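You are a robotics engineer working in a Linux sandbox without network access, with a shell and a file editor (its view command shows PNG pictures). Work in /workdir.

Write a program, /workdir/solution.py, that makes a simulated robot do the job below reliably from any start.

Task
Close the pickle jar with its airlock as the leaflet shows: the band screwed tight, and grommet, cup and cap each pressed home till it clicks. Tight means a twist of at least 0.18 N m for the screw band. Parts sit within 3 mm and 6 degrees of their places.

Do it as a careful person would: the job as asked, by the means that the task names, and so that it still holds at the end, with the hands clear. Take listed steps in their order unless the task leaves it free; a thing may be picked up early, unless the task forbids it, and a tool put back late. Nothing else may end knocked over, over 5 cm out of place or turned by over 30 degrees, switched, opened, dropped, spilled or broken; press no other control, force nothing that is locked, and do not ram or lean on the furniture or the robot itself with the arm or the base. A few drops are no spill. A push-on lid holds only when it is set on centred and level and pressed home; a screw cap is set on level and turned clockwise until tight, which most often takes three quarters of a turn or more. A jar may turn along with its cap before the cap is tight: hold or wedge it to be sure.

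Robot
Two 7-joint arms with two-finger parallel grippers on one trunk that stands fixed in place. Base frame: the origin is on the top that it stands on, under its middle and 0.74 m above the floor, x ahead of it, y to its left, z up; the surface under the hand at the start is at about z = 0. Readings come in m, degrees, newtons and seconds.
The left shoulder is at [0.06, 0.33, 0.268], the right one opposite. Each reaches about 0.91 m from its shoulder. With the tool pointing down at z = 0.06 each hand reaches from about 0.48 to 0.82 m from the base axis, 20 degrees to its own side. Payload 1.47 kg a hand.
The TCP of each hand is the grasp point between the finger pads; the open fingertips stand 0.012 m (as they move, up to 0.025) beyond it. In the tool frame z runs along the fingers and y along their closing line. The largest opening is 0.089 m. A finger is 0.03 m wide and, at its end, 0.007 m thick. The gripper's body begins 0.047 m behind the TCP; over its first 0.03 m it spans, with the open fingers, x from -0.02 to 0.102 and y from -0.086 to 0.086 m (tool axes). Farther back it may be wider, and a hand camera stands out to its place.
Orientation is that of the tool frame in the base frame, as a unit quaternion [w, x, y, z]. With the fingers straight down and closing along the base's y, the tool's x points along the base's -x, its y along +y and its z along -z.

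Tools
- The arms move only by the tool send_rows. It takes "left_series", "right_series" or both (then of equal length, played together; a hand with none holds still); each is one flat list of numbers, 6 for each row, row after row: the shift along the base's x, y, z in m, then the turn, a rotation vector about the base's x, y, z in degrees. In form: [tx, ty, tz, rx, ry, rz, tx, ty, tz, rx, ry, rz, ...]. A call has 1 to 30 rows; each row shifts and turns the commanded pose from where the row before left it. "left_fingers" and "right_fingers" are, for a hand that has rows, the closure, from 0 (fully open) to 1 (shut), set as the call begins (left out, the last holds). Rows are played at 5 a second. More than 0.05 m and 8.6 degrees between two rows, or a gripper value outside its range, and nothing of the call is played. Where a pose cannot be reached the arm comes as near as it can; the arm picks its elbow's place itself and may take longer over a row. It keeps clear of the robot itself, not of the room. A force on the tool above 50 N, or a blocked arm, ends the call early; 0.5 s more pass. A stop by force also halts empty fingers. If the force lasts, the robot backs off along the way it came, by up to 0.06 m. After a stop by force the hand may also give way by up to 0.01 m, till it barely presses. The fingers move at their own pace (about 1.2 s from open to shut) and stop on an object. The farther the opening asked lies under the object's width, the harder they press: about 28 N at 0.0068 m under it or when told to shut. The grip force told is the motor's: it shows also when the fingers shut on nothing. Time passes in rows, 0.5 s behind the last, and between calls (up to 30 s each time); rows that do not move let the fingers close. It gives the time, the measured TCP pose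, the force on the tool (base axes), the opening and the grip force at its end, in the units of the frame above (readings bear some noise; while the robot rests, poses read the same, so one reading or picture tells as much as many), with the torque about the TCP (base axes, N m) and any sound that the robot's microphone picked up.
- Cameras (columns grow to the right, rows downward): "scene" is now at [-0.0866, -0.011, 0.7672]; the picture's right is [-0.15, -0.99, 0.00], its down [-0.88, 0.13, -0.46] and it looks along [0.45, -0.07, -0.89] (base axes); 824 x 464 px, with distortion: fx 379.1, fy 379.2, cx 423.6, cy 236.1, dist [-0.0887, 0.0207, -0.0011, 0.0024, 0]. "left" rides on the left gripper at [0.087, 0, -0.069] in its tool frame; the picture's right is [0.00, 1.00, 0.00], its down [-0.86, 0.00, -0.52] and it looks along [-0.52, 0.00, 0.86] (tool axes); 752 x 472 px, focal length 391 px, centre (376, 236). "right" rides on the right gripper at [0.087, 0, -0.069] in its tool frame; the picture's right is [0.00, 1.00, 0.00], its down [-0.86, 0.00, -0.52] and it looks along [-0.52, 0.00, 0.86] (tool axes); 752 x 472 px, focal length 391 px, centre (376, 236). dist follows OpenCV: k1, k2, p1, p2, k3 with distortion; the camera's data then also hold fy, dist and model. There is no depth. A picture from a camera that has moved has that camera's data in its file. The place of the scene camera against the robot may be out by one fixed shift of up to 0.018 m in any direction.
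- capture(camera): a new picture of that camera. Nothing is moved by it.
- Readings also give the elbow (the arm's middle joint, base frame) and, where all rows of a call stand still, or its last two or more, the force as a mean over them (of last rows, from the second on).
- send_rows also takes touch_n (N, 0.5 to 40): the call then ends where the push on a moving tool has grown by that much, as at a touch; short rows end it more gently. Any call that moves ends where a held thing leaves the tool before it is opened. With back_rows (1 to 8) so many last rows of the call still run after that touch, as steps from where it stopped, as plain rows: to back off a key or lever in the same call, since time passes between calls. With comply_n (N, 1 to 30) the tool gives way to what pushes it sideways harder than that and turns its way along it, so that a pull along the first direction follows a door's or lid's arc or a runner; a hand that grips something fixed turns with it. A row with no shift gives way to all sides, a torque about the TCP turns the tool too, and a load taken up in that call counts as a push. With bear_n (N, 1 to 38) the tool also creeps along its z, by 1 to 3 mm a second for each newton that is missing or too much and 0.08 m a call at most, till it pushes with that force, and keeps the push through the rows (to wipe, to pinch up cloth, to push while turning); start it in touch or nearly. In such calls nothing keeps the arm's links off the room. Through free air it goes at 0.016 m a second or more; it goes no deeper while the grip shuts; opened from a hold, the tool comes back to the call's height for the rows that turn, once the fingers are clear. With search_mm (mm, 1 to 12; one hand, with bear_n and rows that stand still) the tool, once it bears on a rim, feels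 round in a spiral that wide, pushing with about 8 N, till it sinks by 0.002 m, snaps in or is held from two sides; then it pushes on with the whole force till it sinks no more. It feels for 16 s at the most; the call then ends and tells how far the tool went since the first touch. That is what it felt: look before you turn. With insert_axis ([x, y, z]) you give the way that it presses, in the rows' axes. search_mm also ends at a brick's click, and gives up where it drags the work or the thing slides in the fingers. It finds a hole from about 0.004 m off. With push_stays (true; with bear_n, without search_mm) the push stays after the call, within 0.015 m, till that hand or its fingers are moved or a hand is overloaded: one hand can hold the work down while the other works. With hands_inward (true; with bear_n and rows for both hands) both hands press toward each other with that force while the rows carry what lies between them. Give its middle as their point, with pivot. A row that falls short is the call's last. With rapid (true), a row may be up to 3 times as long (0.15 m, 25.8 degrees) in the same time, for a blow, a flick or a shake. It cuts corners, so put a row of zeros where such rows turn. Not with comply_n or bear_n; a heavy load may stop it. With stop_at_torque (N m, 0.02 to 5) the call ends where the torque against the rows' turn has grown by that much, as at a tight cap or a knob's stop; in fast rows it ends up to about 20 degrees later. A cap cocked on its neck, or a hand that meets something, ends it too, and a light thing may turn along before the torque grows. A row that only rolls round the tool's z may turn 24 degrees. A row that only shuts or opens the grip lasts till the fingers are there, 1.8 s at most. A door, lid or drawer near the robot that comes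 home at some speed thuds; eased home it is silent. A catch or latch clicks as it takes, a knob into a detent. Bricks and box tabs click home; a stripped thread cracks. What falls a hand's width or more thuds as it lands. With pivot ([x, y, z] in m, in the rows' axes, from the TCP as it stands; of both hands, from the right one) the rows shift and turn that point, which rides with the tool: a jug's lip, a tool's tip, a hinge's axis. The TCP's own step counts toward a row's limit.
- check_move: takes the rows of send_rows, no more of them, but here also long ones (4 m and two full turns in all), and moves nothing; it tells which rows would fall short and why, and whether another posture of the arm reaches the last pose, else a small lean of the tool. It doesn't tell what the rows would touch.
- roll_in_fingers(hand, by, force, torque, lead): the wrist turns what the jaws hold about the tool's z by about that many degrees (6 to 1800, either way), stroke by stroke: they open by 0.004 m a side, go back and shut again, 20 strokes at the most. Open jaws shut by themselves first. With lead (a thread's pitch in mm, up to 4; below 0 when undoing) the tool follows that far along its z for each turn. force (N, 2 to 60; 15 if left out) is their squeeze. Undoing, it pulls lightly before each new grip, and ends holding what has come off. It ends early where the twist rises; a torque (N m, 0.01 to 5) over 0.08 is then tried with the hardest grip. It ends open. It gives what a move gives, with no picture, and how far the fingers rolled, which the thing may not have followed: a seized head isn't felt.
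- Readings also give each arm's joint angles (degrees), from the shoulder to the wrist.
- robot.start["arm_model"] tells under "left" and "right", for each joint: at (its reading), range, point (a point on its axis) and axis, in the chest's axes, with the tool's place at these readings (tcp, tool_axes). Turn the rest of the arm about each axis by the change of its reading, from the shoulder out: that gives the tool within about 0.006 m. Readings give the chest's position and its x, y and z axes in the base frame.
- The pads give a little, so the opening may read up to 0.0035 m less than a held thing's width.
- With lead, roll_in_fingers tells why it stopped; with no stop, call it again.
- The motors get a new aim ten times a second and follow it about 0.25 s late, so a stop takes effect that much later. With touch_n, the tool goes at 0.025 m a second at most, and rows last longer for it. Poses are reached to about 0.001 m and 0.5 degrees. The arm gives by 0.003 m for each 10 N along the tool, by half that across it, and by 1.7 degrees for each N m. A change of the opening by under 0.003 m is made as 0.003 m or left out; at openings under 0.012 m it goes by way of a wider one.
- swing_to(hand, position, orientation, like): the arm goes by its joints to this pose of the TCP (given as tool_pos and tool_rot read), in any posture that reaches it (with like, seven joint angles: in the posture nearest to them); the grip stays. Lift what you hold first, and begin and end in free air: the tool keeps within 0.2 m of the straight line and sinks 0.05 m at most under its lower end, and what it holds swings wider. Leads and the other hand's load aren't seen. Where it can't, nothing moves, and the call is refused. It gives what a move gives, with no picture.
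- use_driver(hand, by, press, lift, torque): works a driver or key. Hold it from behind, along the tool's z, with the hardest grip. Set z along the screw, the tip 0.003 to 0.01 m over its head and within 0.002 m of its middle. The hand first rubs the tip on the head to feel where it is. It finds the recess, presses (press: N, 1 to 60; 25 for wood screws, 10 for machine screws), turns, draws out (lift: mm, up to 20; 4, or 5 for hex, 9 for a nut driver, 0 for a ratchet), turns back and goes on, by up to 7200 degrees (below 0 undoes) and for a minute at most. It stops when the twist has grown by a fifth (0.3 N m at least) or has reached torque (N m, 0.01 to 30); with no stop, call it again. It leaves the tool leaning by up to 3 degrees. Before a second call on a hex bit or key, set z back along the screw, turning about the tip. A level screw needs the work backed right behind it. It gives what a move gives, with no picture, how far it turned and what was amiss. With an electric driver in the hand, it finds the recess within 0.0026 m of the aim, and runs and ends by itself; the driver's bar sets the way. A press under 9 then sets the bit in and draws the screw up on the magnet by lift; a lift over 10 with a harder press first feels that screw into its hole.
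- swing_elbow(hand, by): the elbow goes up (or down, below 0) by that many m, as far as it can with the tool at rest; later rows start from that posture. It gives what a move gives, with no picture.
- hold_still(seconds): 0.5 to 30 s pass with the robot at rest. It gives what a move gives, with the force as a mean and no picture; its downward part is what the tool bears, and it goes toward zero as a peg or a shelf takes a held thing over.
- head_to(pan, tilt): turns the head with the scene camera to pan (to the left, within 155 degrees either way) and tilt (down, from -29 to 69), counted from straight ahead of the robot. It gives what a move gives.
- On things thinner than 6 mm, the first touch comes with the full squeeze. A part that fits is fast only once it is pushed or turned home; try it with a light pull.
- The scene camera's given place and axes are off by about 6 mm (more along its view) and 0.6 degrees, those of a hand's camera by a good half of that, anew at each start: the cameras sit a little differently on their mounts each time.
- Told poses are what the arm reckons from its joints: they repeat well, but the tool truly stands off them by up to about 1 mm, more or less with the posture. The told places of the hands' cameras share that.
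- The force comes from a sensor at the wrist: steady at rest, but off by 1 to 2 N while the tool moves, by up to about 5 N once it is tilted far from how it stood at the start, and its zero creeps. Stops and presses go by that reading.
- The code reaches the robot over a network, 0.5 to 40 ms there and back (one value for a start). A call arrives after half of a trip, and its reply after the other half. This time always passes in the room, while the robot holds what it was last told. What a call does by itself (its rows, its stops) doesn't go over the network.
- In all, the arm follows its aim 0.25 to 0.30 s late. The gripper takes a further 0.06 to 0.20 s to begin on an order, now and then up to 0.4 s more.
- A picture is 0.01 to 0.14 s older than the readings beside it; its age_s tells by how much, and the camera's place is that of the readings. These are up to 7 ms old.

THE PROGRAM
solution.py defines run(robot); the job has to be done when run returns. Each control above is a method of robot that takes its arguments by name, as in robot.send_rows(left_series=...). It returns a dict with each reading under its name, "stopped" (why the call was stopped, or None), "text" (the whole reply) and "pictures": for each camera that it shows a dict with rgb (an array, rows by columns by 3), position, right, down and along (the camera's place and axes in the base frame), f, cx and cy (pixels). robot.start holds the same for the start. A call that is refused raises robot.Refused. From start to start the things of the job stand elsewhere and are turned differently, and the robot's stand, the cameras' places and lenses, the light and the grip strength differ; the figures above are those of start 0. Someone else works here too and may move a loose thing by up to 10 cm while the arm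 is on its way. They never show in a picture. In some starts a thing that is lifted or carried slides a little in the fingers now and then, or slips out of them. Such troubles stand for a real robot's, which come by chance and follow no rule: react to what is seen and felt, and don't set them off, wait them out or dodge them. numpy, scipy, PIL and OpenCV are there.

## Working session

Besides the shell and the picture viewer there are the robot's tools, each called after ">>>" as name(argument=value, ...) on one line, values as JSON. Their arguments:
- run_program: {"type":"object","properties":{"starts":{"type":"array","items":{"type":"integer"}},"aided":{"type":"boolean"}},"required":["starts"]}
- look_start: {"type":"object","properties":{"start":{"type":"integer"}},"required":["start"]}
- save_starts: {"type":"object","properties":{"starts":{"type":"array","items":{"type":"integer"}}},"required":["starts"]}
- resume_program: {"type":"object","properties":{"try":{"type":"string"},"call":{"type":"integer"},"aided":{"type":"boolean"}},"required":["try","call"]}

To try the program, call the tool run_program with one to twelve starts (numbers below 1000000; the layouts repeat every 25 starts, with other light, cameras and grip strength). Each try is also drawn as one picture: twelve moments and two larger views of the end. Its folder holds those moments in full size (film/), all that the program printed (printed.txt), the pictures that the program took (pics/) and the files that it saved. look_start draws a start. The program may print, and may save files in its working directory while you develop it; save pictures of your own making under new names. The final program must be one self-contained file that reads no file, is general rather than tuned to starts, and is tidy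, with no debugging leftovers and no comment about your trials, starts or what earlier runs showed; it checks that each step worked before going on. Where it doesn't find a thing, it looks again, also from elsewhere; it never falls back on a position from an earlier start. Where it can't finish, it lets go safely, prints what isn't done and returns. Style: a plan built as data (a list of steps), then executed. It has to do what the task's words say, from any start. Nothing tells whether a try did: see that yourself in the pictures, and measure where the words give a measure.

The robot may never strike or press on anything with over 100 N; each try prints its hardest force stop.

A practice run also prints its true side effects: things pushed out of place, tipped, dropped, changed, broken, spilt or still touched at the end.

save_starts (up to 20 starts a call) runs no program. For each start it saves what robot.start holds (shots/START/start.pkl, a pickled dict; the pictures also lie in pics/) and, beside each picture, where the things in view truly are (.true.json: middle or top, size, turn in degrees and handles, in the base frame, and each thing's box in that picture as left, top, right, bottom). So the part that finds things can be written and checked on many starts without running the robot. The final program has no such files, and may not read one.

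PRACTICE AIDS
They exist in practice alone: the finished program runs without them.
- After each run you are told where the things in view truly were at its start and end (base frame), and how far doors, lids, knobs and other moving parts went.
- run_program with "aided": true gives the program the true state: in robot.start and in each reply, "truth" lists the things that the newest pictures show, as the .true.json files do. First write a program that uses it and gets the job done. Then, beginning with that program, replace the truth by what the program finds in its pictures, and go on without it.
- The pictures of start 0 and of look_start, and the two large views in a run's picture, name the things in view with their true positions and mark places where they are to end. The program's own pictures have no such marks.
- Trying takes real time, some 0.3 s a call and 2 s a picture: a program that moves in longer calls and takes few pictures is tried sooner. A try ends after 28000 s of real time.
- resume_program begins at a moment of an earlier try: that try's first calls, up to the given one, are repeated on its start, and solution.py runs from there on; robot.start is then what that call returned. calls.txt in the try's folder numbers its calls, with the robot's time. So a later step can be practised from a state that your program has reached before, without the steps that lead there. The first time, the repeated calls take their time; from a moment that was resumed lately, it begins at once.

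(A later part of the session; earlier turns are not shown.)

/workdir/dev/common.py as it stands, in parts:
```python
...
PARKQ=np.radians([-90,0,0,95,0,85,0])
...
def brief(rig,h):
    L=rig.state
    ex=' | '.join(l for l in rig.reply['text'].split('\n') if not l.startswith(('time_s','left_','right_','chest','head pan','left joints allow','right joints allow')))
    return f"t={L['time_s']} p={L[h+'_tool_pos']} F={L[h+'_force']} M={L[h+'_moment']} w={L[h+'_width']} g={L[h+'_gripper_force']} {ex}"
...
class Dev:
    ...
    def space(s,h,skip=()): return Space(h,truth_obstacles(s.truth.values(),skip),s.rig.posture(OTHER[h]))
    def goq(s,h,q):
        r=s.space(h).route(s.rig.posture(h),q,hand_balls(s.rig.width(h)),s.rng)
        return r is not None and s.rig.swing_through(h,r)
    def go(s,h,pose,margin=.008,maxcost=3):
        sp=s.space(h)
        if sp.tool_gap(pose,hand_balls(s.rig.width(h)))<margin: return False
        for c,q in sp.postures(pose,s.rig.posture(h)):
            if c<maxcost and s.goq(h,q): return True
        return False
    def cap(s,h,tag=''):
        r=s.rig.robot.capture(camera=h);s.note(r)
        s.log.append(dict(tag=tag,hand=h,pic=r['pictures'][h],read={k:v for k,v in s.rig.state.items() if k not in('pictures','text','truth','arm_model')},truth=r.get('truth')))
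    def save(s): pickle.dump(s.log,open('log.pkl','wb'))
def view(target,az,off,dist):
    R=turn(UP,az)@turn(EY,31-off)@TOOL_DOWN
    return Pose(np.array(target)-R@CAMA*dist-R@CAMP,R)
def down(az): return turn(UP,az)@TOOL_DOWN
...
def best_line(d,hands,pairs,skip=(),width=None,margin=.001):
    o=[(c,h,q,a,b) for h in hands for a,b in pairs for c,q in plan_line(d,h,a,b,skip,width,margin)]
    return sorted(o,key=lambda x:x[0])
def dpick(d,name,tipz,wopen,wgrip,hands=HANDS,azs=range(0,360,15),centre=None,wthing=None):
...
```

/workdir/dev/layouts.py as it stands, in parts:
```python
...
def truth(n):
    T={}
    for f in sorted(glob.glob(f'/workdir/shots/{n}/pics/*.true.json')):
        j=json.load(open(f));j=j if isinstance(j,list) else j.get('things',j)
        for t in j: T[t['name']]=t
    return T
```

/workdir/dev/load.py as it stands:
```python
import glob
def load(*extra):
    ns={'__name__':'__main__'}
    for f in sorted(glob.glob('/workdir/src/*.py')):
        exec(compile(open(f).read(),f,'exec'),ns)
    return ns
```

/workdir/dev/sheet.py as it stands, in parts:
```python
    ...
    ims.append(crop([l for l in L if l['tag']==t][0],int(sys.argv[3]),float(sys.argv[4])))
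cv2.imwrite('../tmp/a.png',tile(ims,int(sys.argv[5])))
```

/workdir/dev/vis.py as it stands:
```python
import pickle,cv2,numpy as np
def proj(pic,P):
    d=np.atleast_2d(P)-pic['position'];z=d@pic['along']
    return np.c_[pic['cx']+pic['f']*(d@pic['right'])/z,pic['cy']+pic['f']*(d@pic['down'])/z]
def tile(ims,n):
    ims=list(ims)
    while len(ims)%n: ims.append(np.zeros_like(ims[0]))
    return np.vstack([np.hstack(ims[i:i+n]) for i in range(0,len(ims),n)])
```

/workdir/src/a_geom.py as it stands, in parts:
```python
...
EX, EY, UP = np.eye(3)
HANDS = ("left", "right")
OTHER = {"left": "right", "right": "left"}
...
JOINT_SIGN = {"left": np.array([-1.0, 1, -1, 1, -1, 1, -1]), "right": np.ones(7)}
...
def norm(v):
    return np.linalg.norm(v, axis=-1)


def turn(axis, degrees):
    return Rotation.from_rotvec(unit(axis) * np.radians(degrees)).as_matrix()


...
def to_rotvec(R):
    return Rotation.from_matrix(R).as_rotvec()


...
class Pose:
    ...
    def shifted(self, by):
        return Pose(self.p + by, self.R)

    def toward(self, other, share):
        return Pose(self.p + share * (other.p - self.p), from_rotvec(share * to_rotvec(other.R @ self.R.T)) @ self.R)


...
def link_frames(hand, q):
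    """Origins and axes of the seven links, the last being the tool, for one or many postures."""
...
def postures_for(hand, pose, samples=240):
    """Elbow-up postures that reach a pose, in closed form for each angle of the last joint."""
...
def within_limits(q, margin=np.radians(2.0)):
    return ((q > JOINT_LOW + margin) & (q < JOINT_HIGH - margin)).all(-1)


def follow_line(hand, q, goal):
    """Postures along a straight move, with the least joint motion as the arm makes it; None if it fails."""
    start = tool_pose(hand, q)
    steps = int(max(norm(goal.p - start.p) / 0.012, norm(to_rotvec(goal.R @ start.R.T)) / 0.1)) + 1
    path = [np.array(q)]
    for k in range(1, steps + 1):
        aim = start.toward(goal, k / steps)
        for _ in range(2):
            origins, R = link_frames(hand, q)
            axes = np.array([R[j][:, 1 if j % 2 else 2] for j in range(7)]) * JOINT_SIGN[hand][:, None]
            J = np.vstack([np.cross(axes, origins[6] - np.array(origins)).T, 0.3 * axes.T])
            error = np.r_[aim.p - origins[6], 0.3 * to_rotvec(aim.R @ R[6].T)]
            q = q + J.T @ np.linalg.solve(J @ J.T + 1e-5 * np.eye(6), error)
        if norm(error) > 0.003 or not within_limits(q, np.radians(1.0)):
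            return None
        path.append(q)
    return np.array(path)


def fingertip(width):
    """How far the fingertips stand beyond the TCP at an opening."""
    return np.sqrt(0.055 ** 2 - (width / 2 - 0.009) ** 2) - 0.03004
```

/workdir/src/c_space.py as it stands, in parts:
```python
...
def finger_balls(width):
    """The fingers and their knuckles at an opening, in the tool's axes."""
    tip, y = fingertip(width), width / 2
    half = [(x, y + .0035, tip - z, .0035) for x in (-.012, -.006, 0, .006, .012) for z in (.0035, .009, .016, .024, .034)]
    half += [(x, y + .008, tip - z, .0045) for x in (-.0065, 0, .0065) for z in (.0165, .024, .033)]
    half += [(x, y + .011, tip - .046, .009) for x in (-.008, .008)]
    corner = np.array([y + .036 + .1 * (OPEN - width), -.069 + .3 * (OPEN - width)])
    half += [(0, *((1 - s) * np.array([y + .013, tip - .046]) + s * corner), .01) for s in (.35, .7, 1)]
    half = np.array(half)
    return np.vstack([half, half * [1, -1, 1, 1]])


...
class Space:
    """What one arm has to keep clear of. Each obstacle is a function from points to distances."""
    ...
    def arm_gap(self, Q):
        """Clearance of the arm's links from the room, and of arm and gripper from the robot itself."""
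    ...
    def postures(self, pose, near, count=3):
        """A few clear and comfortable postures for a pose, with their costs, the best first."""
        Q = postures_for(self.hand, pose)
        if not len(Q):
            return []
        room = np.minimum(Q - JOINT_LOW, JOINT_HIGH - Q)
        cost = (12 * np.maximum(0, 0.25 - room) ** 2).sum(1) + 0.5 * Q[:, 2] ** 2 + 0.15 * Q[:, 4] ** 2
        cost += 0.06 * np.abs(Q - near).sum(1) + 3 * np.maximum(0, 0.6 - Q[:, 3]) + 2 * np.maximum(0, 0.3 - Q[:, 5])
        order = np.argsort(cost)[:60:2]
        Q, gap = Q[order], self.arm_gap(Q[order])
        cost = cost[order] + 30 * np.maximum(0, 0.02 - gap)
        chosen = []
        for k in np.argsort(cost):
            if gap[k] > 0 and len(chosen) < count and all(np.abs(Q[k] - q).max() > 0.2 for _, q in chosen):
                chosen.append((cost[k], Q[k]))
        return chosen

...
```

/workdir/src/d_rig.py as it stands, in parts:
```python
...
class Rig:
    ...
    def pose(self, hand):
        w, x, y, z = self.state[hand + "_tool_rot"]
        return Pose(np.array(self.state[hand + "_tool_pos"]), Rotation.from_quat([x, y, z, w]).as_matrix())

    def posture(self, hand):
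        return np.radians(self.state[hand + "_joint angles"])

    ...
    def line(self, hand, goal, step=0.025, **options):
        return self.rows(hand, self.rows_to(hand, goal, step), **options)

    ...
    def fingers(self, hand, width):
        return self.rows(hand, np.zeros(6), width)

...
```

```bash
cd /workdir/dev; python3 - <<'EOF'
from common import *
np.set_printoptions(linewidth=200,suppress=True)
h='right';sp=Space(h,[],PARKQ)
def sig(q):
    origins,R=link_frames(h,q)
    axes=np.array([R[j][:,1 if j%2 else 2] for j in range(7)])*JOINT_SIGN[h][:,None]
    J=np.vstack([np.cross(axes,origins[6]-np.array(origins)).T,0.3*axes.T]);return np.linalg.svd(J)[1][-1]
for r,tilt in ((.16,0),(.16,20),(.2,0),(.24,0)):
    print(r,tilt)
    b=Pose(np.r_[.06+r,-.33,.04],turn(EY,tilt)@down(180));a=b.shifted([0,0,.05])
    Q=postures_for(h,b,240);Q=Q[Q[:,0]>-3/57]
    Q=Q[np.argsort(np.abs(Q[:,4]))]
    for q in Q[::max(1,len(Q)//14)]:
        P=follow_line(h,q,a);print('  ',np.degrees(q).round(),round(sig(q),3),round(float(sp.arm_gap(q))*1000),None if P is None else (np.degrees(P[-1]-q).round(),round(sig(P[-1]),3)))
EOF
```

```text
0.16 0
   [103. -91. -84. 174.  96. -92. -83.] 0.082 50 None
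   [ 99. -64. -77. 173. 106. -66. -89.] 0.076 51 None
   [ 96. -51. -73. 171. 113. -54. -94.] 0.071 51 None
   [  93.  -42.  -71.  170.  119.  -46. -100.] 0.066 51 None
   [  90.  -36.  -68.  169.  124.  -41. -106.] 0.059 51 None
   [  87.  -31.  -67.  168.  129.  -37. -112.] 0.052 51 None
   [  84.  -27.  -65.  167.  134.  -34. -118.] 0.046 51 None
   [  81.  -23.  -63.  166.  138.  -32. -124.] 0.041 51 None
   [  78.  -20.  -62.  165.  143.  -30. -130.] 0.037 51 None
   [  74.  -17.  -60.  164.  147.  -29. -135.] 0.033 51 None
   [  70.  -15.  -58.  163.  152.  -28. -141.] 0.031 51 None
   [  65.  -13.  -55.  163.  156.  -27. -147.] 0.029 51 None
   [  59.  -11.  -50.  162.  160.  -26. -153.] 0.03 51 None
   [  52.   -9.  -45.  162.  165.  -26. -159.] 0.032 51 (array([ -4., -13.,   8.,  -1.,  -6., -14.,   9.]), np.float64(0.062))
   [  42.   -8.  -37.  161.  169.  -25. -165.] 0.037 51 (array([ -2., -12.,   6.,  -1.,  -5., -13.,   8.]), np.float64(0.064))
0.16 20
   [  2. -22.  -2. 173.  -1.  49.   1.] 0.11 65 (array([ -0., -12.,   0.,  -3.,  -0.,  15.,   0.]), np.float64(0.114))
   [ 18. -23. -21. 173. -11.  50.   8.] 0.1 63 (array([ -1., -12.,   2.,  -3.,  -0.,  15.,   1.]), np.float64(0.108))
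   [ 34. -27. -41. 172. -23.  52.  17.] 0.083 53 (array([ -2., -13.,   5.,  -3.,   1.,  16.,   2.]), np.float64(0.098))
   [ 47. -34. -57. 171. -34.  57.  26.] 0.074 43 (array([ -3., -13.,   8.,  -3.,   3.,  16.,   2.]), np.float64(0.092))
   [ 56. -44. -69. 170. -45.  64.  34.] 0.073 37 (array([ -4., -11.,  11.,  -3.,   6.,  14.,   1.]), np.float64(0.091))
   [ 62. -59. -78. 168. -56.  76.  43.] 0.081 34 None
   [ 66. -80. -83. 166. -65.  94.  52.] 0.102 35 None
   [  70. -109.  -87.  164.  -74.  120.   61.] 0.091 17 None
   [  70.   73.  -89.  155. -117.  -77.  102.] 0.128 85 (array([  3.,  -1., -10.,  -1.,  -9.,  -5.,   1.]), np.float64(0.127))
   [  69.   58.  -86.  153. -124.  -65.  111.] 0.11 85 (array([  6.,  -1., -11.,  -1.,  -9.,  -6.,   3.]), np.float64(0.107))
   [  67.   47.  -82.  151. -131.  -57.  119.] 0.095 85 (array([  9.,  -2., -12.,  -1.,  -8.,  -7.,   5.]), np.float64(0.089))
   [  64.   38.  -77.  150. -138.  -52.  128.] 0.084 85 None
   [  59.   31.  -71.  148. -146.  -48.  137.] 0.078 85 None
   [  53.   26.  -63.  147. -153.  -45.  146.] 0.076 85 None
   [  45.   21.  -52.  146. -160.  -43.  154.] 0.079 85 (array([ 11., -11.,  -8.,  -1., -12.,  -7.,  14.]), np.float64(0.058))
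   [  33.   17.  -38.  146. -167.  -42.  163.] 0.089 85 None
0.2 0
   [ 36. -45. -57. 179. -56.  46.  34.] 0.063 -17 (array([  0., -17.,   8.,  -3.,   9.,  19.,  -1.]), np.float64(0.078))
   [ 43. -54. -67. 178. -65.  55.  40.] 0.061 -20 None
   [ 50. -71. -77. 176. -75.  72.  46.] 0.069 -21 None
   [105. -79. -84. 165.  99. -81. -90.] 0.099 91 None
   [102. -57. -82. 164. 108. -61. -96.] 0.087 91 None
   [ 101.  -46.  -81.  163.  114.  -51. -102.] 0.078 91 None
   [  99.  -38.  -80.  161.  120.  -44. -108.] 0.067 91 None
   [  98.  -32.  -80.  160.  126.  -40. -113.] 0.057 91 None
   [  97.  -27.  -81.  159.  131.  -36. -119.] 0.049 91 None
   [  97.  -23.  -81.  158.  136.  -34. -125.] 0.042 91 None
   [  96.  -19.  -82.  157.  141.  -32. -131.] 0.036 91 None
   [  96.  -16.  -83.  156.  146.  -30. -137.] 0.031 91 None
   [  96.  -14.  -85.  156.  151.  -29. -143.] 0.026 91 None
   [  96.  -11.  -86.  155.  155.  -28. -149.] 0.022 91 None
   [  96.   -9.  -88.  154.  160.  -27. -154.] 0.018 91 None
   [  83.    7.  -89.  154. -165.  -27.  160.] 0.015 91 None
   [  81.    5.  -85.  154. -169.  -26.  166.] 0.013 91 None
0.24 0
   [  1. -21.  -1. 175.  -1.  26.   1.] 0.101 55 (array([ -0., -14.,   0.,  -2.,   0.,  16.,   0.]), np.float64(0.115))
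   [ 11. -21. -15. 175. -12.  27.   8.] 0.097 53 (array([ -0., -14.,   1.,  -2.,   1.,  16.,   0.]), np.float64(0.112))
   [ 23. -23. -32. 174. -26.  28.  17.] 0.089 40 (array([ -0., -15.,   3.,  -2.,   1.,  17.,   0.]), np.float64(0.105))
   [ 36. -27. -47. 173. -39.  32.  26.] 0.08 30 (array([ -1., -16.,   5.,  -2.,   3.,  18.,   0.]), np.float64(0.097))
   [ 47. -33. -62. 171. -52.  38.  34.] 0.072 22 (array([ -3., -15.,   9.,  -2.,   5.,  18.,  -1.]), np.float64(0.092))
   [ 56. -46. -73. 170. -65.  50.  43.] 0.071 19 None
   [ 64. -78. -83. 168. -81.  80.  52.] 0.1 20 None
   [ 107.  -59.  -87.  156.  107.  -63. -100.] 0.102 121 (array([-4., -1., 11., -3.,  9., -6., -5.]), np.float64(0.115))
   [ 107.  -42.  -89.  154.  117.  -49. -109.] 0.083 125 None
   [  72.   32.  -88.  152. -126.  -41.  118.] 0.067 114 None
   [  70.   25.  -84.  150. -134.  -36.  127.] 0.057 129 None
   [  67.   20.  -79.  149. -142.  -33.  135.] 0.05 131 None
   [  62.   16.  -72.  147. -150.  -31.  144.] 0.046 131 None
   [  55.   12.  -63.  147. -157.  -30.  153.] 0.046 131 None
   [  44.   10.  -49.  146. -165.  -29.  162.] 0.05 131 None
   [  26.    8.  -29.  145. -172.  -28.  171.] 0.058 131 None
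```

```bash
cd /workdir; python3 - <<'EOF'
s=open('src/a_geom.py').read()
old=s[s.index("def follow_line"):s.index("def fingertip")]
new='''def jacobian(hand, q):
    origins, R = link_frames(hand, q)
    axes = np.stack([R[j][..., 1 if j % 2 else 2] for j in range(7)], -2) * JOINT_SIGN[hand][:, None]
    levers = origins[6][..., None, :] - np.stack(origins, -2)
    return np.swapaxes(np.concatenate([np.cross(axes, levers), 0.3 * axes], -1), -1, -2), Pose(origins[6], R[6])


def follow_line(hand, q, goal):
    """Postures along a straight move, with the least joint motion as the arm makes it; None if it fails."""
    J, start = jacobian(hand, q)
    steps = int(max(norm(goal.p - start.p) / 0.012, norm(to_rotvec(goal.R @ start.R.T)) / 0.1)) + 1
    path, now = [np.array(q)], start
    for k in range(1, steps + 1):
        aim = start.toward(goal, k / steps)
        for _ in range(5):
            error = np.r_[aim.p - now.p, 0.3 * to_rotvec(aim.R @ now.R.T)]
            if norm(error) < 0.0005:
                break
            q = q + J.T @ np.linalg.solve(J @ J.T + 1e-5 * np.eye(6), error)
            J, now = jacobian(hand, q)
        if norm(error) > 0.001 or not within_limits(q, np.radians(1.0)) or np.abs(q - path[-1]).max() > 0.3:
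            return None
        path.append(q)
    return np.array(path)


'''
s=s.replace(old,new);open('src/a_geom.py','w').write(s)
s=open('src/c_space.py').read()
s=s.replace("half += [(x, y + .008, tip - z, .0045) for x in (-.0065, 0, .0065) for z in (.0165, .024, .033)]","half += [(x, y + .009, tip - z, .0045) for x in (-.0065, 0, .0065) for z in (.0128, .022, .032)]")
s=s.replace("""+ 0.5 * Q[:, 2] ** 2 + 0.15 * Q[:, 4] ** 2
        cost += 0.06 * np.abs(Q - near).sum(1) + 3 * np.maximum(0, 0.6 - Q[:, 3]) + 2 * np.maximum(0, 0.3 - Q[:, 5])""",
"""+ 0.4 * Q[:, 2] ** 2 + 0.15 * Q[:, 4] ** 2
        agility = np.linalg.svd(jacobian(self.hand, Q)[0], compute_uv=False)[:, -1]
        cost += 0.06 * np.abs(Q - near).sum(1) + 40 * np.maximum(0, 0.075 - agility)""")
open('src/c_space.py','w').write(s)
EOF
cat > solution.py <<'EOF'
import sys
sys.path.insert(0,'/workdir/dev')
from common import *
def run(robot):
    d=Dev(robot);rig=d.rig
    for h in HANDS: print(d.goq(h,PARKQ))
    d.cap('scene','scene')
    d.go('right',view([.3,-.3,0.05],0,20,.36));d.cap('right','far');d.goq('right',PARKQ)
    try:
      for name,tipz,wo,wg,wt in (('screw band',.02,.075,0,.055),('rubber grommet',.0225,.04,0,.023),('floating bell',.027,.04,.018,.021),('rubber seal',.0125,.065,.036,.048)):
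        t=d.truth.get(name) or dict(name=name,centre=[.182,-.39,.026],size=[.021,.021,.031],yaw=0,tilt=0);d.truth[name]=t
        try: h,q,a,b=dpick(d,name,tipz,wo,wg,wthing=wt)
        except RuntimeError as e: print(e);continue
        print(h,rig.state[h+'_joint angles'])
        o=OTHER[h];s=1 if h=='left' else -1
        ok=False
        for R in (turn(EX,-s*80)@down(90*-s),turn(EX,-s*80)@down(0),turn(EX,-s*80)@down(180)):
            P=Pose(np.array([.27,s*.08,.27]),R)
            if d.go(h,P): ok=True;break
        print('show',ok,brief(rig,h));d.cap(h,name+'|own')
        c=P.p+P.R[:,2]*.025
        for off in (10,35,85):
            done=False
            for az in (90*s,):
                for dist in (.15,.17,.2,.23):
                    V=view(c,az,off,dist)
                    for c_,qq in d.space(o).postures(V,rig.posture(o)):
                        if d.goq(o,qq): done=True;break
                    if done: break
            if done: d.cap(o,f'{name}|under{off}')
        d.goq(o,PARKQ)
        d.goq(h,q);rig.line(h,a);rig.line(h,b,.008,touch_n=5);print('back',brief(rig,h))
        if 'seal' in name:
            for w in (.033,.03,.026,.02,.04,.043,.046):
                rig.fingers(h,w);print(w,brief(rig,h));d.cap(h,f'sq{w}')
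        rig.fingers(h,wo);rig.line(h,a);d.truth[name]=t;d.goq(h,PARKQ)
    finally: d.save()
EOF
```

```text
(no output)
```

>>> run_program(starts=[0], aided=true)

```text
start 0: the program ran to its end; ended at 277 s after 202 calls; force stops 0; side effects: none; picture: runs/014_start0/film.png
truly, at the start (base frame, m): pickle jar middle [0.244, -0.091, 0.07], turned -93.0 degrees; pickle guard middle [0.195, 0.051, 0.021], turned -165.0 degrees; rubber seal middle [0.224, 0.114, 0.014], turned -84.0 degrees; airlock lid middle [0.216, 0.193, 0.019], turned -84.0 degrees; screw band middle [0.208, 0.275, 0.019], turned -84.0 degrees; rubber grommet middle [0.175, -0.224, 0.019], turned -173.0 degrees; airlock cup middle [0.263, -0.328, 0.019], turned -28.0 degrees; vented cap middle [0.264, -0.434, 0.007], turned 2.0 degrees; airlock leaflet middle [0.494, -0.074, 0.133], turned -104.0 degrees; lid board middle [0.22, 0.153, 0.005], turned -84.0 degrees; airlock board middle [0.182, -0.355, 0.012], turned -90.0 degrees
truly, at the end (base frame, m): pickle jar middle [0.244, -0.091, 0.07], turned -93.0 degrees; pickle guard middle [0.196, 0.052, 0.021], turned -165.0 degrees; rubber seal middle [0.225, 0.113, 0.014], turned -85.0 degrees; airlock lid middle [0.216, 0.194, 0.019], turned -84.0 degrees; floating bell middle [0.182, -0.39, 0.026], turned -90.0 degrees; screw band middle [0.208, 0.275, 0.019], turned -84.0 degrees; rubber grommet middle [0.175, -0.224, 0.019], turned -176.0 degrees; airlock cup middle [0.263, -0.328, 0.019], turned -28.0 degrees; vented cap middle [0.264, -0.434, 0.007], turned 2.0 degrees
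truly, parts that move: vacuum jar lid turns from 0 (shut) to 100 (open) degrees: 0 at the start, 0 to 0 on the way, 0 at the end
 g=28.4 
right [118.6, -41.0, -52.3, 164.5, 138.8, -52.0, -2.0]
show True t=103.6 p=[0.2699, -0.0801, 0.2701] F=[0.2, -0.3, 0.1] M=[-0.02, -0.01, 0.02] w=0.0137 g=28.0 
back t=134.2 p=[0.1748, -0.224, 0.0484] F=[0.0, 0.0, 1.0] M=[-0.03, -0.01, 0.01] w=0.0132 g=28.0 stopped in row 7 (right hand): the force on the tool changed by as much as was asked; the commanded pose now lies on the row's line, as far along as the tool got
floating bell down t=155.0 p=[0.182, -0.3903, 0.0517] F=[0.1, 0.0, 0.3] M=[0.0, 0.02, 0.01] w=0.0403 g=0.0  [ 0.         -0.3        -0.23954165]
floating bell grip t=156.3 p=[0.1819, -0.3903, 0.0517] F=[-0.1, 0.0, 0.5] M=[0.0, -0.01, 0.0] w=0.0204 g=18.8 
floating bell up t=157.4 p=[0.182, -0.3897, 0.102] F=[-0.3, -0.2, 0.3] M=[0.02, -0.04, -0.01] w=0.0204 g=18.2 
right [46.9, -45.2, -46.4, 167.8, 140.9, -54.5, -84.1]
show True t=171.4 p=[0.2697, -0.0796, 0.2697] F=[0.2, -0.3, 0.1] M=[-0.02, -0.01, 0.01] w=0.0204 g=18.3 
back t=201.6 p=[0.1821, -0.3906, 0.0519] F=[0.1, 0.2, 0.5] M=[-0.03, 0.01, 0.0] w=0.0204 g=18.0 
rubber seal down t=224.2 p=[0.2237, 0.1148, 0.0356] F=[0.2, -0.1, 0.3] M=[0.01, 0.03, 0.0] w=0.0647 g=0.0  [-0.3         0.8         0.22497378]
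rubber seal grip t=225.3 p=[0.2236, 0.1148, 0.0358] F=[0.2, -0.1, 1.0] M=[-0.01, 0.03, 0.0] w=0.0364 g=0.8 
rubber seal up t=226.3 p=[0.2239, 0.1134, 0.0853] F=[0.1, 0.2, -0.2] M=[-0.04, 0.01, 0.0] w=0.0364 g=0.5 
right [64.3, 12.8, 5.5, 126.8, -2.1, 40.6, -3.9]
show True t=230.6 p=[0.2698, -0.0803, 0.2697] F=[0.3, 0.0, 0.3] M=[-0.04, 0.0, 0.04] w=0.0356 g=0.0 
back t=256.9 p=[0.2242, 0.1144, 0.0429] F=[-0.4, -0.7, 2.0] M=[-0.02, -0.01, -0.02] w=0.0356 g=0.1 stopped in row 7 (right hand): the force on the tool changed by as much as was asked; the commanded pose now lies on the row's line, as far along as the tool got
0.033 t=257.9 p=[0.2243, 0.1145, 0.0432] F=[0.0, 0.2, 1.0] M=[-0.01, 0.0, -0.01] w=0.0319 g=0.9 
0.03 t=258.8 p=[0.2243, 0.1145, 0.0434] F=[0.3, 0.2, 1.0] M=[0.0, 0.03, 0.0] w=0.0288 g=0.1 
0.026 t=259.9 p=[0.2242, 0.1148, 0.0433] F=[-0.3, -0.7, 3.2] M=[0.0, 0.02, -0.01] w=0.0252 g=0.8 
0.02 t=260.9 p=[0.224, 0.1143, 0.0434] F=[-0.3, -0.7, 3.1] M=[-0.01, 0.03, -0.01] w=0.0179 g=0.8 
0.04 t=262.2 p=[0.2242, 0.1141, 0.0423] F=[-0.1, 0.1, 0.3] M=[-0.02, 0.0, -0.01] w=0.04 g=0.1 
0.043 t=263.5 p=[0.2242, 0.1141, 0.0422] F=[0.0, 0.0, 0.1] M=[-0.01, 0.01, -0.01] w=0.0431 g=0.0 
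0.046 t=264.8 p=[0.2242, 0.1142, 0.0422] F=[0.0, 0.0, 0.2] M=[-0.01, 0.01, -0.01] w=0.0459 g=0.0
```

```bash
cd /workdir/dev; head -12 ../runs/014_start0/printed.txt | cut -c1-220; python3 - <<'EOF'
from vis import *
L=pickle.load(open('../runs/014_start0/log.pkl','rb'))
ims=[]
for l in L[2:]:
    if l['tag'].startswith('sq') and l['tag']!='sq0.033': continue
    if l['tag'].endswith(('hover','open','own')): continue
    own='under' not in l['tag']
    cy=330 if own else 236
    im=l['pic']['rgb'][cy-100:cy+100,376-110:376+110,::-1]
    im=cv2.resize(im,None,fx=1.6,fy=1.6,interpolation=cv2.INTER_CUBIC);im=(255*(im/255.)**.75).astype(np.uint8);cv2.putText(im,l['tag'],(3,15),0,.5,(255,255,255));ims.append(im)
    if 'seal' in l['tag']:print(l['tag'],[t for t in l['truth'] if 'seal' in t['name']])
cv2.imwrite('../tmp/a.png',tile(ims[:16],4))
EOF
```

```text
True
True
screw band down t=35.4 p=[0.2085, 0.2758, 0.0424] F=[-0.1, -0.8, -0.1] M=[0.12, -0.01, -0.01] w=0.0748 g=0.1  [0.5        0.8        0.64472995]
screw band grip t=37.3 p=[0.2082, 0.2749, 0.0422] F=[-0.1, -0.6, 0.2] M=[0.08, 0.0, -0.01] w=0.0549 g=27.4 
screw band up t=38.2 p=[0.2081, 0.2756, 0.0918] F=[0.1, -0.7, -0.6] M=[0.1, 0.02, 0.0] w=0.0549 g=27.7 
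left [101.4, -44.7, -56.1, 165.4, 134.1, -54.1, -3.8]
show True t=42.8 p=[0.2697, 0.0802, 0.2701] F=[-0.1, -0.4, 0.0] M=[0.07, -0.01, 0.0] w=0.0549 g=26.7 
back t=70.0 p=[0.2081, 0.2756, 0.0425] F=[0.0, 0.0, -0.1] M=[0.03, 0.02, 0.0] w=0.0549 g=27.0 
rubber grommet down t=93.6 p=[0.1748, -0.2238, 0.0478] F=[-0.1, 0.0, 0.2] M=[-0.01, -0.01, -0.01] w=0.04 g=0.1  [-0.2         0.2         0.39684756]
rubber grommet grip t=95.1 p=[0.1749, -0.2236, 0.0485] F=[-0.3, 0.1, 2.7] M=[-0.02, -0.02, -0.01] w=0.0137 g=27.8 
rubber grommet up t=96.1 p=[0.175, -0.225, 0.0968] F=[-0.1, 0.2, 0.1] M=[-0.04, -0.01, -0.01] w=0.0137 g=28.4 
right [118.6, -41.0, -52.3, 164.5, 138.8, -52.0, -2.0]
rubber seal|held [{'name': 'rubber seal', 'centre': [0.224, 0.113, 0.06], 'size': [0.048, 0.048, 0.008], 'yaw': -85.0, 'tilt': 0, 'foot_top_z': [0.056, 0.064]}]
rubber seal|under10 [{'name': 'rubber seal', 'centre': [0.225, 0.113, 0.014], 'size': [0.048, 0.048, 0.008], 'yaw': -85.0, 'tilt': 0, 'foot_top_z': [0.01, 0.018]}]
rubber seal|under35 [{'name': 'rubber seal', 'centre': [0.225, 0.113, 0.014], 'size': [0.048, 0.048, 0.008], 'yaw': -85.0, 'tilt': 0, 'foot_top_z': [0.01, 0.018]}]
rubber seal|under85 [{'name': 'rubber seal', 'centre': [0.225, 0.113, 0.014], 'size': [0.048, 0.048, 0.008], 'yaw': -85.0, 'tilt': 0, 'foot_top_z': [0.01, 0.018]}]
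```

View /workdir/tmp/a.png

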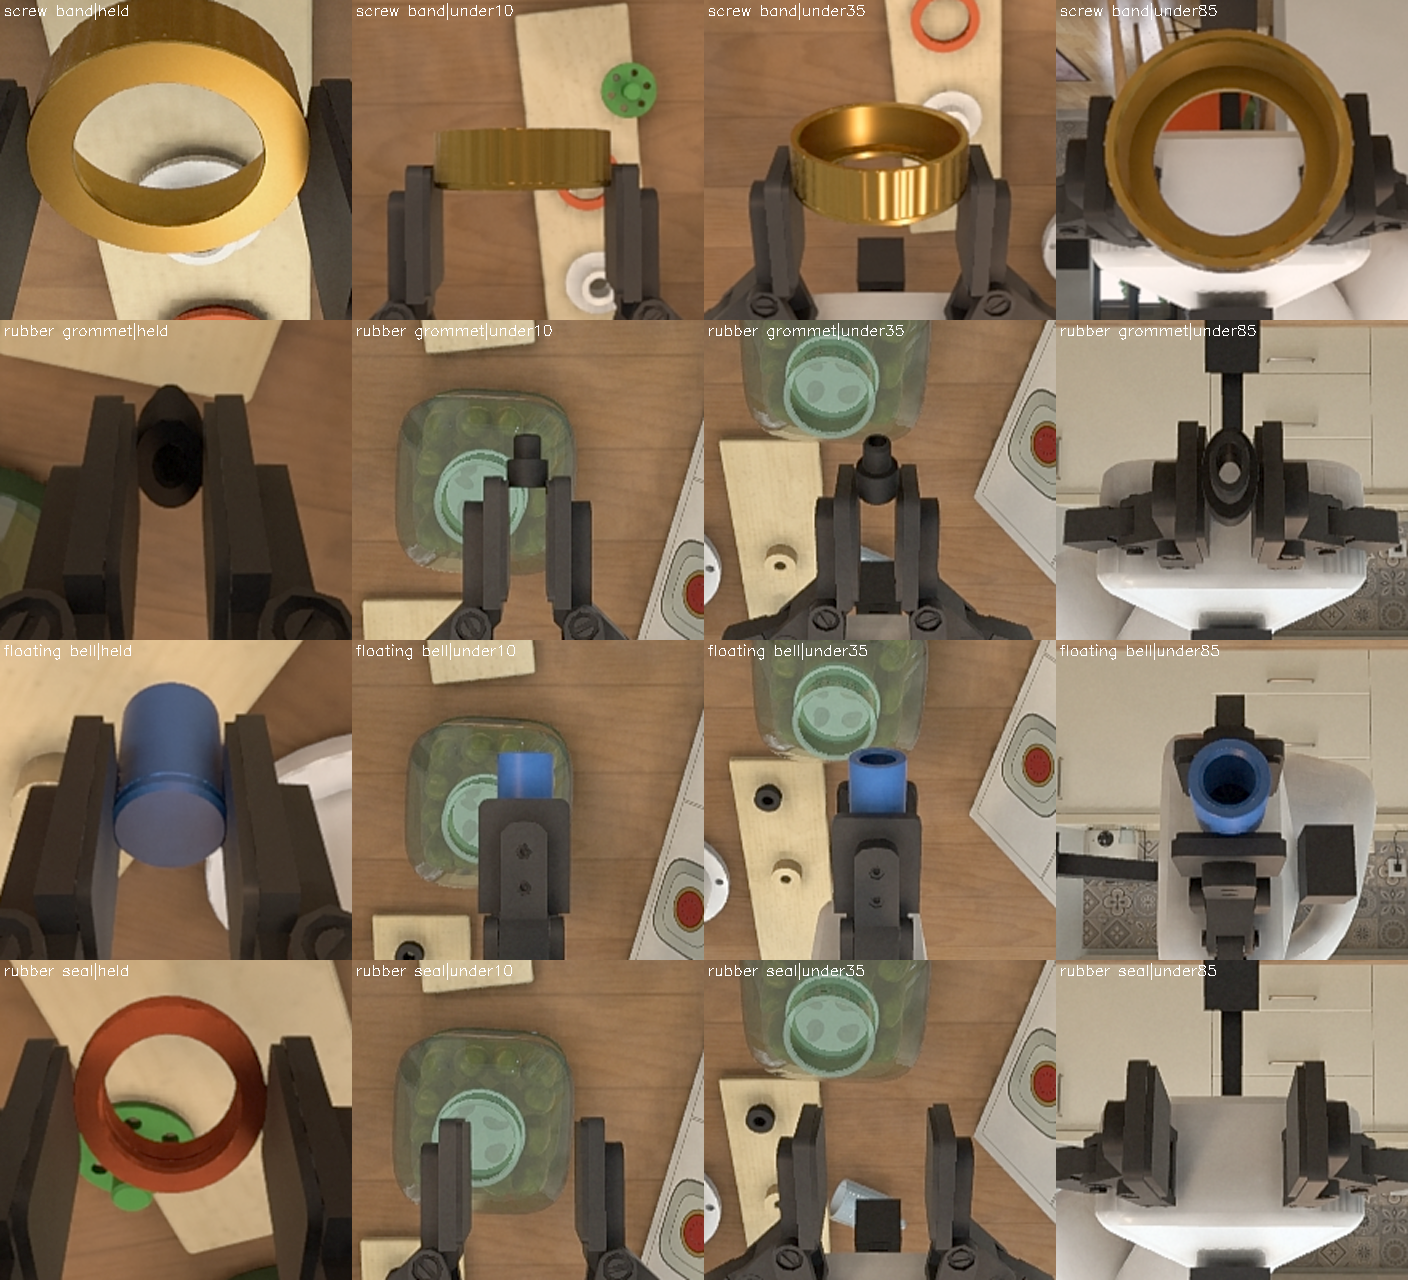

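```bash
cd /workdir; cat >> dev/common.py <<'EOF'
def tru(d,h,tag,*names):
    d.cap(h,tag);print('   truth',tag,[(t['name'],t['centre'],t['tilt'],t['yaw']) for t in d.log[-1]['truth'] if any(n in t['name'] for n in names)])
def over(d,h,xy,ztop,zlow,azs=range(0,360,30),R=None):
    pairs=[(Pose(np.r_[xy,ztop],r),Pose(np.r_[xy,zlow],r)) for r in ([down(az) for az in azs] if R is None else R)]
    for cost,h,q,a,b in best_line(d,[h],pairs,['pickle jar']):
        if d.goq(h,q):
            d.rig.line(h,a);return a,b
    raise RuntimeError('no way over')
EOF
cat > solution.py <<'EOF'
import sys
sys.path.insert(0,'/workdir/dev')
from common import *
def run(robot):
    d=Dev(robot);rig=d.rig
    for h in HANDS: print(d.goq(h,PARKQ))
    d.cap('scene','scene')
    J=np.array(d.truth['pickle jar']['centre'][:2]);L=['left']
    try:
        h,q,a,b=dpick(d,'pickle guard',.024,.03,0,L,wthing=.012)
        a,b=over(d,h,J,.21,.13);tru(d,h,'guard over','guard')
        rig.line(h,a.shifted([0,0,-.025]));tru(d,h,'guard near','guard')
        rig.line(h,b,.003,touch_n=3);print(brief(rig,h));tru(d,h,'guard in','guard')
        rig.fingers(h,.016);print(brief(rig,h));rig.line(h,a);tru(d,h,'guard out','guard')
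        h,q,a,b=dpick(d,'rubber seal',.012,.065,.03,L,wthing=.018)
        for w in (.025,.02,.015,.01,0):
            rig.fingers(h,w);print(w,brief(rig,h));tru(d,h,f'sq{w}','seal')
        a,b=over(d,h,J,.21,.15);tru(d,h,'seal over','seal')
        rig.line(h,a.shifted([0,0,-.03]));tru(d,h,'seal near','seal')
        rig.line(h,b,.003,touch_n=2);print(brief(rig,h));tru(d,h,'seal in','seal')
        rig.line(h,rig.pose(h).shifted([0,0,.002]))
        rig.fingers(h,.06);print(brief(rig,h));rig.line(h,a);tru(d,h,'seal out','seal')
        h,q,a,b=dpick(d,'airlock lid',.021,.045,0,L,wthing=.025)
        a,b=over(d,h,J,.21,.16);tru(d,h,'lid over','lid','seal')
        rig.line(h,a.shifted([0,0,-.02]));tru(d,h,'lid near','lid','seal')
        rig.line(h,b,.003,touch_n=4);print(brief(rig,h));tru(d,h,'lid in','lid','seal')
        rig.fingers(h,.04);rig.line(h,a);tru(d,h,'lid out','lid','seal')
        h,q,a,b=dpick(d,'screw band',.015,.075,0,L,wthing=.055)
        a,b=over(d,h,J,.22,.15);tru(d,h,'band over','band')
        rig.line(h,a.shifted([0,0,-.03]));tru(d,h,'band near','band')
        rig.line(h,b,.003,touch_n=4);print(brief(rig,h));tru(d,h,'band in','band','jar')
    finally: d.save()
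EOF
```

```text
(no output)
```

>>> run_program(starts=[0], aided=true)

```text
start 0: the program ran to its end; ended at 102 s after 124 calls; force stops 0; side effects: pj band is still touched; picture: runs/015_start0/film.png
truly, at the start (base frame, m): pickle jar middle [0.244, -0.091, 0.07], turned -93.0 degrees; pickle guard middle [0.195, 0.051, 0.021], turned -165.0 degrees; rubber seal middle [0.224, 0.114, 0.014], turned -84.0 degrees; airlock lid middle [0.216, 0.193, 0.019], turned -84.0 degrees; screw band middle [0.208, 0.275, 0.019], turned -84.0 degrees; rubber grommet middle [0.175, -0.224, 0.019], turned -173.0 degrees; airlock cup middle [0.263, -0.328, 0.019], turned -28.0 degrees; vented cap middle [0.264, -0.434, 0.007], turned 2.0 degrees; airlock leaflet middle [0.494, -0.074, 0.133], turned -104.0 degrees; lid board middle [0.22, 0.153, 0.005], turned -84.0 degrees; airlock board middle [0.182, -0.355, 0.012], turned -90.0 degrees
truly, at the end (base frame, m): pickle jar middle [0.244, -0.091, 0.07], turned -93.0 degrees; rubber seal middle [0.225, 0.115, 0.014], turned -86.0 degrees; airlock lid middle [0.245, -0.092, 0.145], turned -115.0 degrees; floating bell middle [0.182, -0.39, 0.026], turned -90.0 degrees; screw band middle [0.243, -0.091, 0.151], turned 126.0 degrees; rubber grommet middle [0.175, -0.224, 0.019], turned -173.0 degrees; airlock cup middle [0.263, -0.328, 0.019], turned -28.0 degrees; vented cap middle [0.264, -0.434, 0.007], turned 2.0 degrees; airlock leaflet middle [0.494, -0.074, 0.133], turned -104.0 degrees; lid board middle [0.22, 0.153, 0.005], turned -84.0 degrees; airlock board middle [0.182, -0.355, 0.012], turned -90.0 degrees
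rce on the tool changed by as much as was asked; the commanded pose now lies on the row's line, as far along as the tool got
   truth seal in [('rubber seal', [0.225, 0.115, 0.014], 0, -86.0)]
t=58.2 p=[0.244, -0.0908, 0.1638] F=[-0.4, -0.4, 0.2] M=[0.06, -0.06, 0.0] w=0.0599 g=0.0 
   truth seal out [('rubber seal', [0.225, 0.115, 0.014], 0, -86.0)]
airlock lid down t=65.8 p=[0.2158, 0.1934, 0.0456] F=[-0.1, -0.3, 0.1] M=[0.05, -0.01, -0.01] w=0.0451 g=0.0  [-0.2         0.4        -0.24852339]
airlock lid grip t=67.6 p=[0.2159, 0.1932, 0.0458] F=[0.0, -0.5, 0.4] M=[0.06, 0.0, -0.01] w=0.026 g=27.5 
airlock lid up t=68.7 p=[0.2152, 0.1931, 0.0957] F=[-0.4, -0.2, -0.5] M=[0.04, -0.05, 0.0] w=0.026 g=27.5 
   truth lid over [('rubber seal', [0.225, 0.115, 0.014], 0, -86.0), ('airlock lid', [0.244, -0.091, 0.184], 0, -114.0), ('lid board', [0.22, 0.153, 0.005], 0, -84.0)]
   truth lid near [('rubber seal', [0.225, 0.115, 0.014], 0, -86.0), ('airlock lid', [0.244, -0.091, 0.164], 0, -114.0), ('lid board', [0.22, 0.153, 0.005], 0, -84.0)]
t=75.4 p=[0.2449, -0.0913, 0.1718] F=[0.2, -0.4, 0.9] M=[0.07, 0.03, 0.01] w=0.026 g=28.2 stopped in row 9 (left hand): the force on the tool changed by as much as was asked; the commanded pose now lies on the row's line, as far along as the tool got
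   truth lid in [('rubber seal', [0.225, 0.115, 0.014], 0, -86.0), ('airlock lid', [0.245, -0.092, 0.145], 0, -114.0), ('lid board', [0.22, 0.153, 0.005], 0, -84.0)]
   truth lid out [('rubber seal', [0.225, 0.115, 0.014], 0, -86.0), ('airlock lid', [0.245, -0.092, 0.145], 0, -114.0), ('lid board', [0.22, 0.153, 0.005], 0, -84.0)]
screw band down t=88.1 p=[0.2084, 0.2752, 0.0372] F=[-0.1, -0.5, 0.1] M=[0.08, -0.01, -0.01] w=0.0748 g=0.0  [0.4        0.2        0.44472995]
screw band grip t=90.0 p=[0.2082, 0.2753, 0.037] F=[0.1, -0.5, 0.3] M=[0.07, 0.0, -0.01] w=0.0549 g=26.8 
screw band up t=90.9 p=[0.2076, 0.275, 0.087] F=[-0.3, -0.6, -0.6] M=[0.1, -0.04, -0.01] w=0.0549 g=26.4 
   truth band over [('screw band', [0.243, -0.09, 0.201], 1, 126.0)]
   truth band near [('screw band', [0.243, -0.09, 0.171], 0, 126.0)]
t=102.0 p=[0.244, -0.0914, 0.1697] F=[0.2, -0.3, -0.7] M=[0.04, 0.04, -0.01] w=0.0549 g=27.3 stopped in row 9 (left hand): the force on the tool changed by as much as was asked; the commanded pose now lies on the row's line, as far along as the tool got
   truth band in [('pickle jar', [0.244, -0.091, 0.07], 0, -93.0), ('screw band', [0.243, -0.091, 0.151], 2, 126.0)]
```

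```bash
cd /workdir/dev; head -32 ../runs/015_start0/printed.txt | cut -c1-170; cat > tags.py <<'EOF'
from vis import *
import sys
L=pickle.load(open(f'../runs/{sys.argv[1]}/log.pkl','rb'))
tags=sys.argv[2].split(',');cy,hw,hh,s,n=[float(x) for x in sys.argv[3:8]];cy,hw,hh,n=int(cy),int(hw),int(hh),int(n)
ims=[]
for l in L:
    if l['tag'] in tags or tags==['*']:
        im=l['pic']['rgb'][cy-hh:cy+hh,376-hw:376+hw,::-1]
        im=cv2.resize(im,None,fx=s,fy=s,interpolation=cv2.INTER_CUBIC);im=(255*(im/255.)**.75).astype(np.uint8);cv2.putText(im,l['tag'],(3,15),0,.5,(255,255,255));ims.append(im)
cv2.imwrite('../tmp/a.png',tile(ims,n))
EOF
python3 tags.py 015_start0 "guard over,guard near,guard in,guard out,rubber seal|held,sq0.025,sq0.02,lid over,lid near,lid out,band over,band near" 260 150 150 1.2 4
```

```text
True
True
pickle guard down t=21.2 p=[0.1945, 0.0504, 0.049] F=[-0.1, -0.3, -0.1] M=[0.05, -0.01, -0.01] w=0.0297 g=0.1  [-0.5        -0.6         0.12187913]
pickle guard grip t=22.5 p=[0.1945, 0.0505, 0.0494] F=[-0.2, -0.3, -0.3] M=[0.04, -0.03, 0.01] w=0.012 g=27.0 
pickle guard up t=23.5 p=[0.1953, 0.0511, 0.099] F=[-0.3, -0.4, 0.1] M=[0.06, -0.04, -0.01] w=0.012 g=27.8 
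   truth guard over [('pickle guard', [0.245, -0.092, 0.18], 0, 165.0)]
   truth guard near [('pickle guard', [0.244, -0.091, 0.156], 0, 165.0)]
t=30.8 p=[0.2442, -0.0907, 0.1554] F=[0.1, -0.6, 0.6] M=[0.05, 0.01, -0.01] w=0.012 g=27.8 stopped in row 13 (left hand): the force on the tool changed by as much as was 
   truth guard in [('pickle guard', [0.244, -0.091, 0.127], 0, 164.0)]
t=31.9 p=[0.2442, -0.0909, 0.1556] F=[-0.1, -0.9, 0.3] M=[0.03, -0.01, -0.02] w=0.014 g=0.1 
   truth guard out [('pickle guard', [0.245, -0.091, 0.127], 0, 164.0)]
rubber seal down t=40.4 p=[0.2244, 0.1142, 0.0365] F=[0.0, -0.4, 0.2] M=[0.04, 0.0, 0.0] w=0.0655 g=0.1  [ 0.4   0.2  -0.46]
rubber seal grip t=41.7 p=[0.2245, 0.1141, 0.0369] F=[-0.2, -0.5, 1.3] M=[0.07, -0.03, 0.0] w=0.0305 g=1.4 
rubber seal up t=42.9 p=[0.224, 0.1141, 0.0869] F=[-0.2, -0.5, 0.1] M=[0.07, -0.02, 0.0] w=0.0305 g=1.8 
0.025 t=44.4 p=[0.224, 0.1141, 0.0866] F=[-0.1, -0.5, 0.0] M=[0.07, -0.03, -0.01] w=0.0249 g=0.0 
   truth sq0.025 [('rubber seal', [0.225, 0.115, 0.014], 0, -86.0)]
0.02 t=45.3 p=[0.224, 0.1142, 0.0865] F=[-0.2, -0.5, -0.1] M=[0.08, -0.03, -0.01] w=0.0196 g=0.0 
   truth sq0.02 [('rubber seal', [0.225, 0.115, 0.014], 0, -86.0)]
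0.015 t=46.2 p=[0.224, 0.1142, 0.0865] F=[-0.2, -0.5, 0.0] M=[0.07, -0.04, -0.01] w=0.0148 g=0.1 
   truth sq0.015 [('rubber seal', [0.225, 0.115, 0.014], 0, -86.0)]
0.01 t=47.2 p=[0.224, 0.1142, 0.0864] F=[-0.1, -0.4, 0.1] M=[0.06, -0.02, -0.01] w=0.0092 g=0.1 
   truth sq0.01 [('rubber seal', [0.225, 0.115, 0.014], 0, -86.0)]
0 t=48.1 p=[0.224, 0.1142, 0.0864] F=[-0.2, -0.5, -0.1] M=[0.07, -0.03, -0.01] w=0.0 g=20.2 
   truth sq0 [('rubber seal', [0.225, 0.115, 0.014], 0, -86.0)]
   truth seal over [('rubber seal', [0.225, 0.115, 0.014], 0, -86.0)]
   truth seal near [('rubber seal', [0.225, 0.115, 0.014], 0, -86.0)]
t=55.7 p=[0.2438, -0.0906, 0.1619] F=[-0.2, -0.8, 0.1] M=[0.09, -0.05, -0.01] w=0.0 g=22.2 stopped in row 8 (left hand): the force on the tool changed by as much as was a
   truth seal in [('rubber seal', [0.225, 0.115, 0.014], 0, -86.0)]
t=58.2 p=[0.244, -0.0908, 0.1638] F=[-0.4, -0.4, 0.2] M=[0.06, -0.06, 0.0] w=0.0599 g=0.0 
   truth seal out [('rubber seal', [0.225, 0.115, 0.014], 0, -86.0)]
airlock lid down t=65.8 p=[0.2158, 0.1934, 0.0456] F=[-0.1, -0.3, 0.1] M=[0.05, -0.01, -0.01] w=0.0451 g=0.0  [-0.2         0.4        -0.24852339]
airlock lid grip t=67.6 p=[0.2159, 0.1932, 0.0458] F=[0.0, -0.5, 0.4] M=[0.06, 0.0, -0.01] w=0.026 g=27.5 
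```

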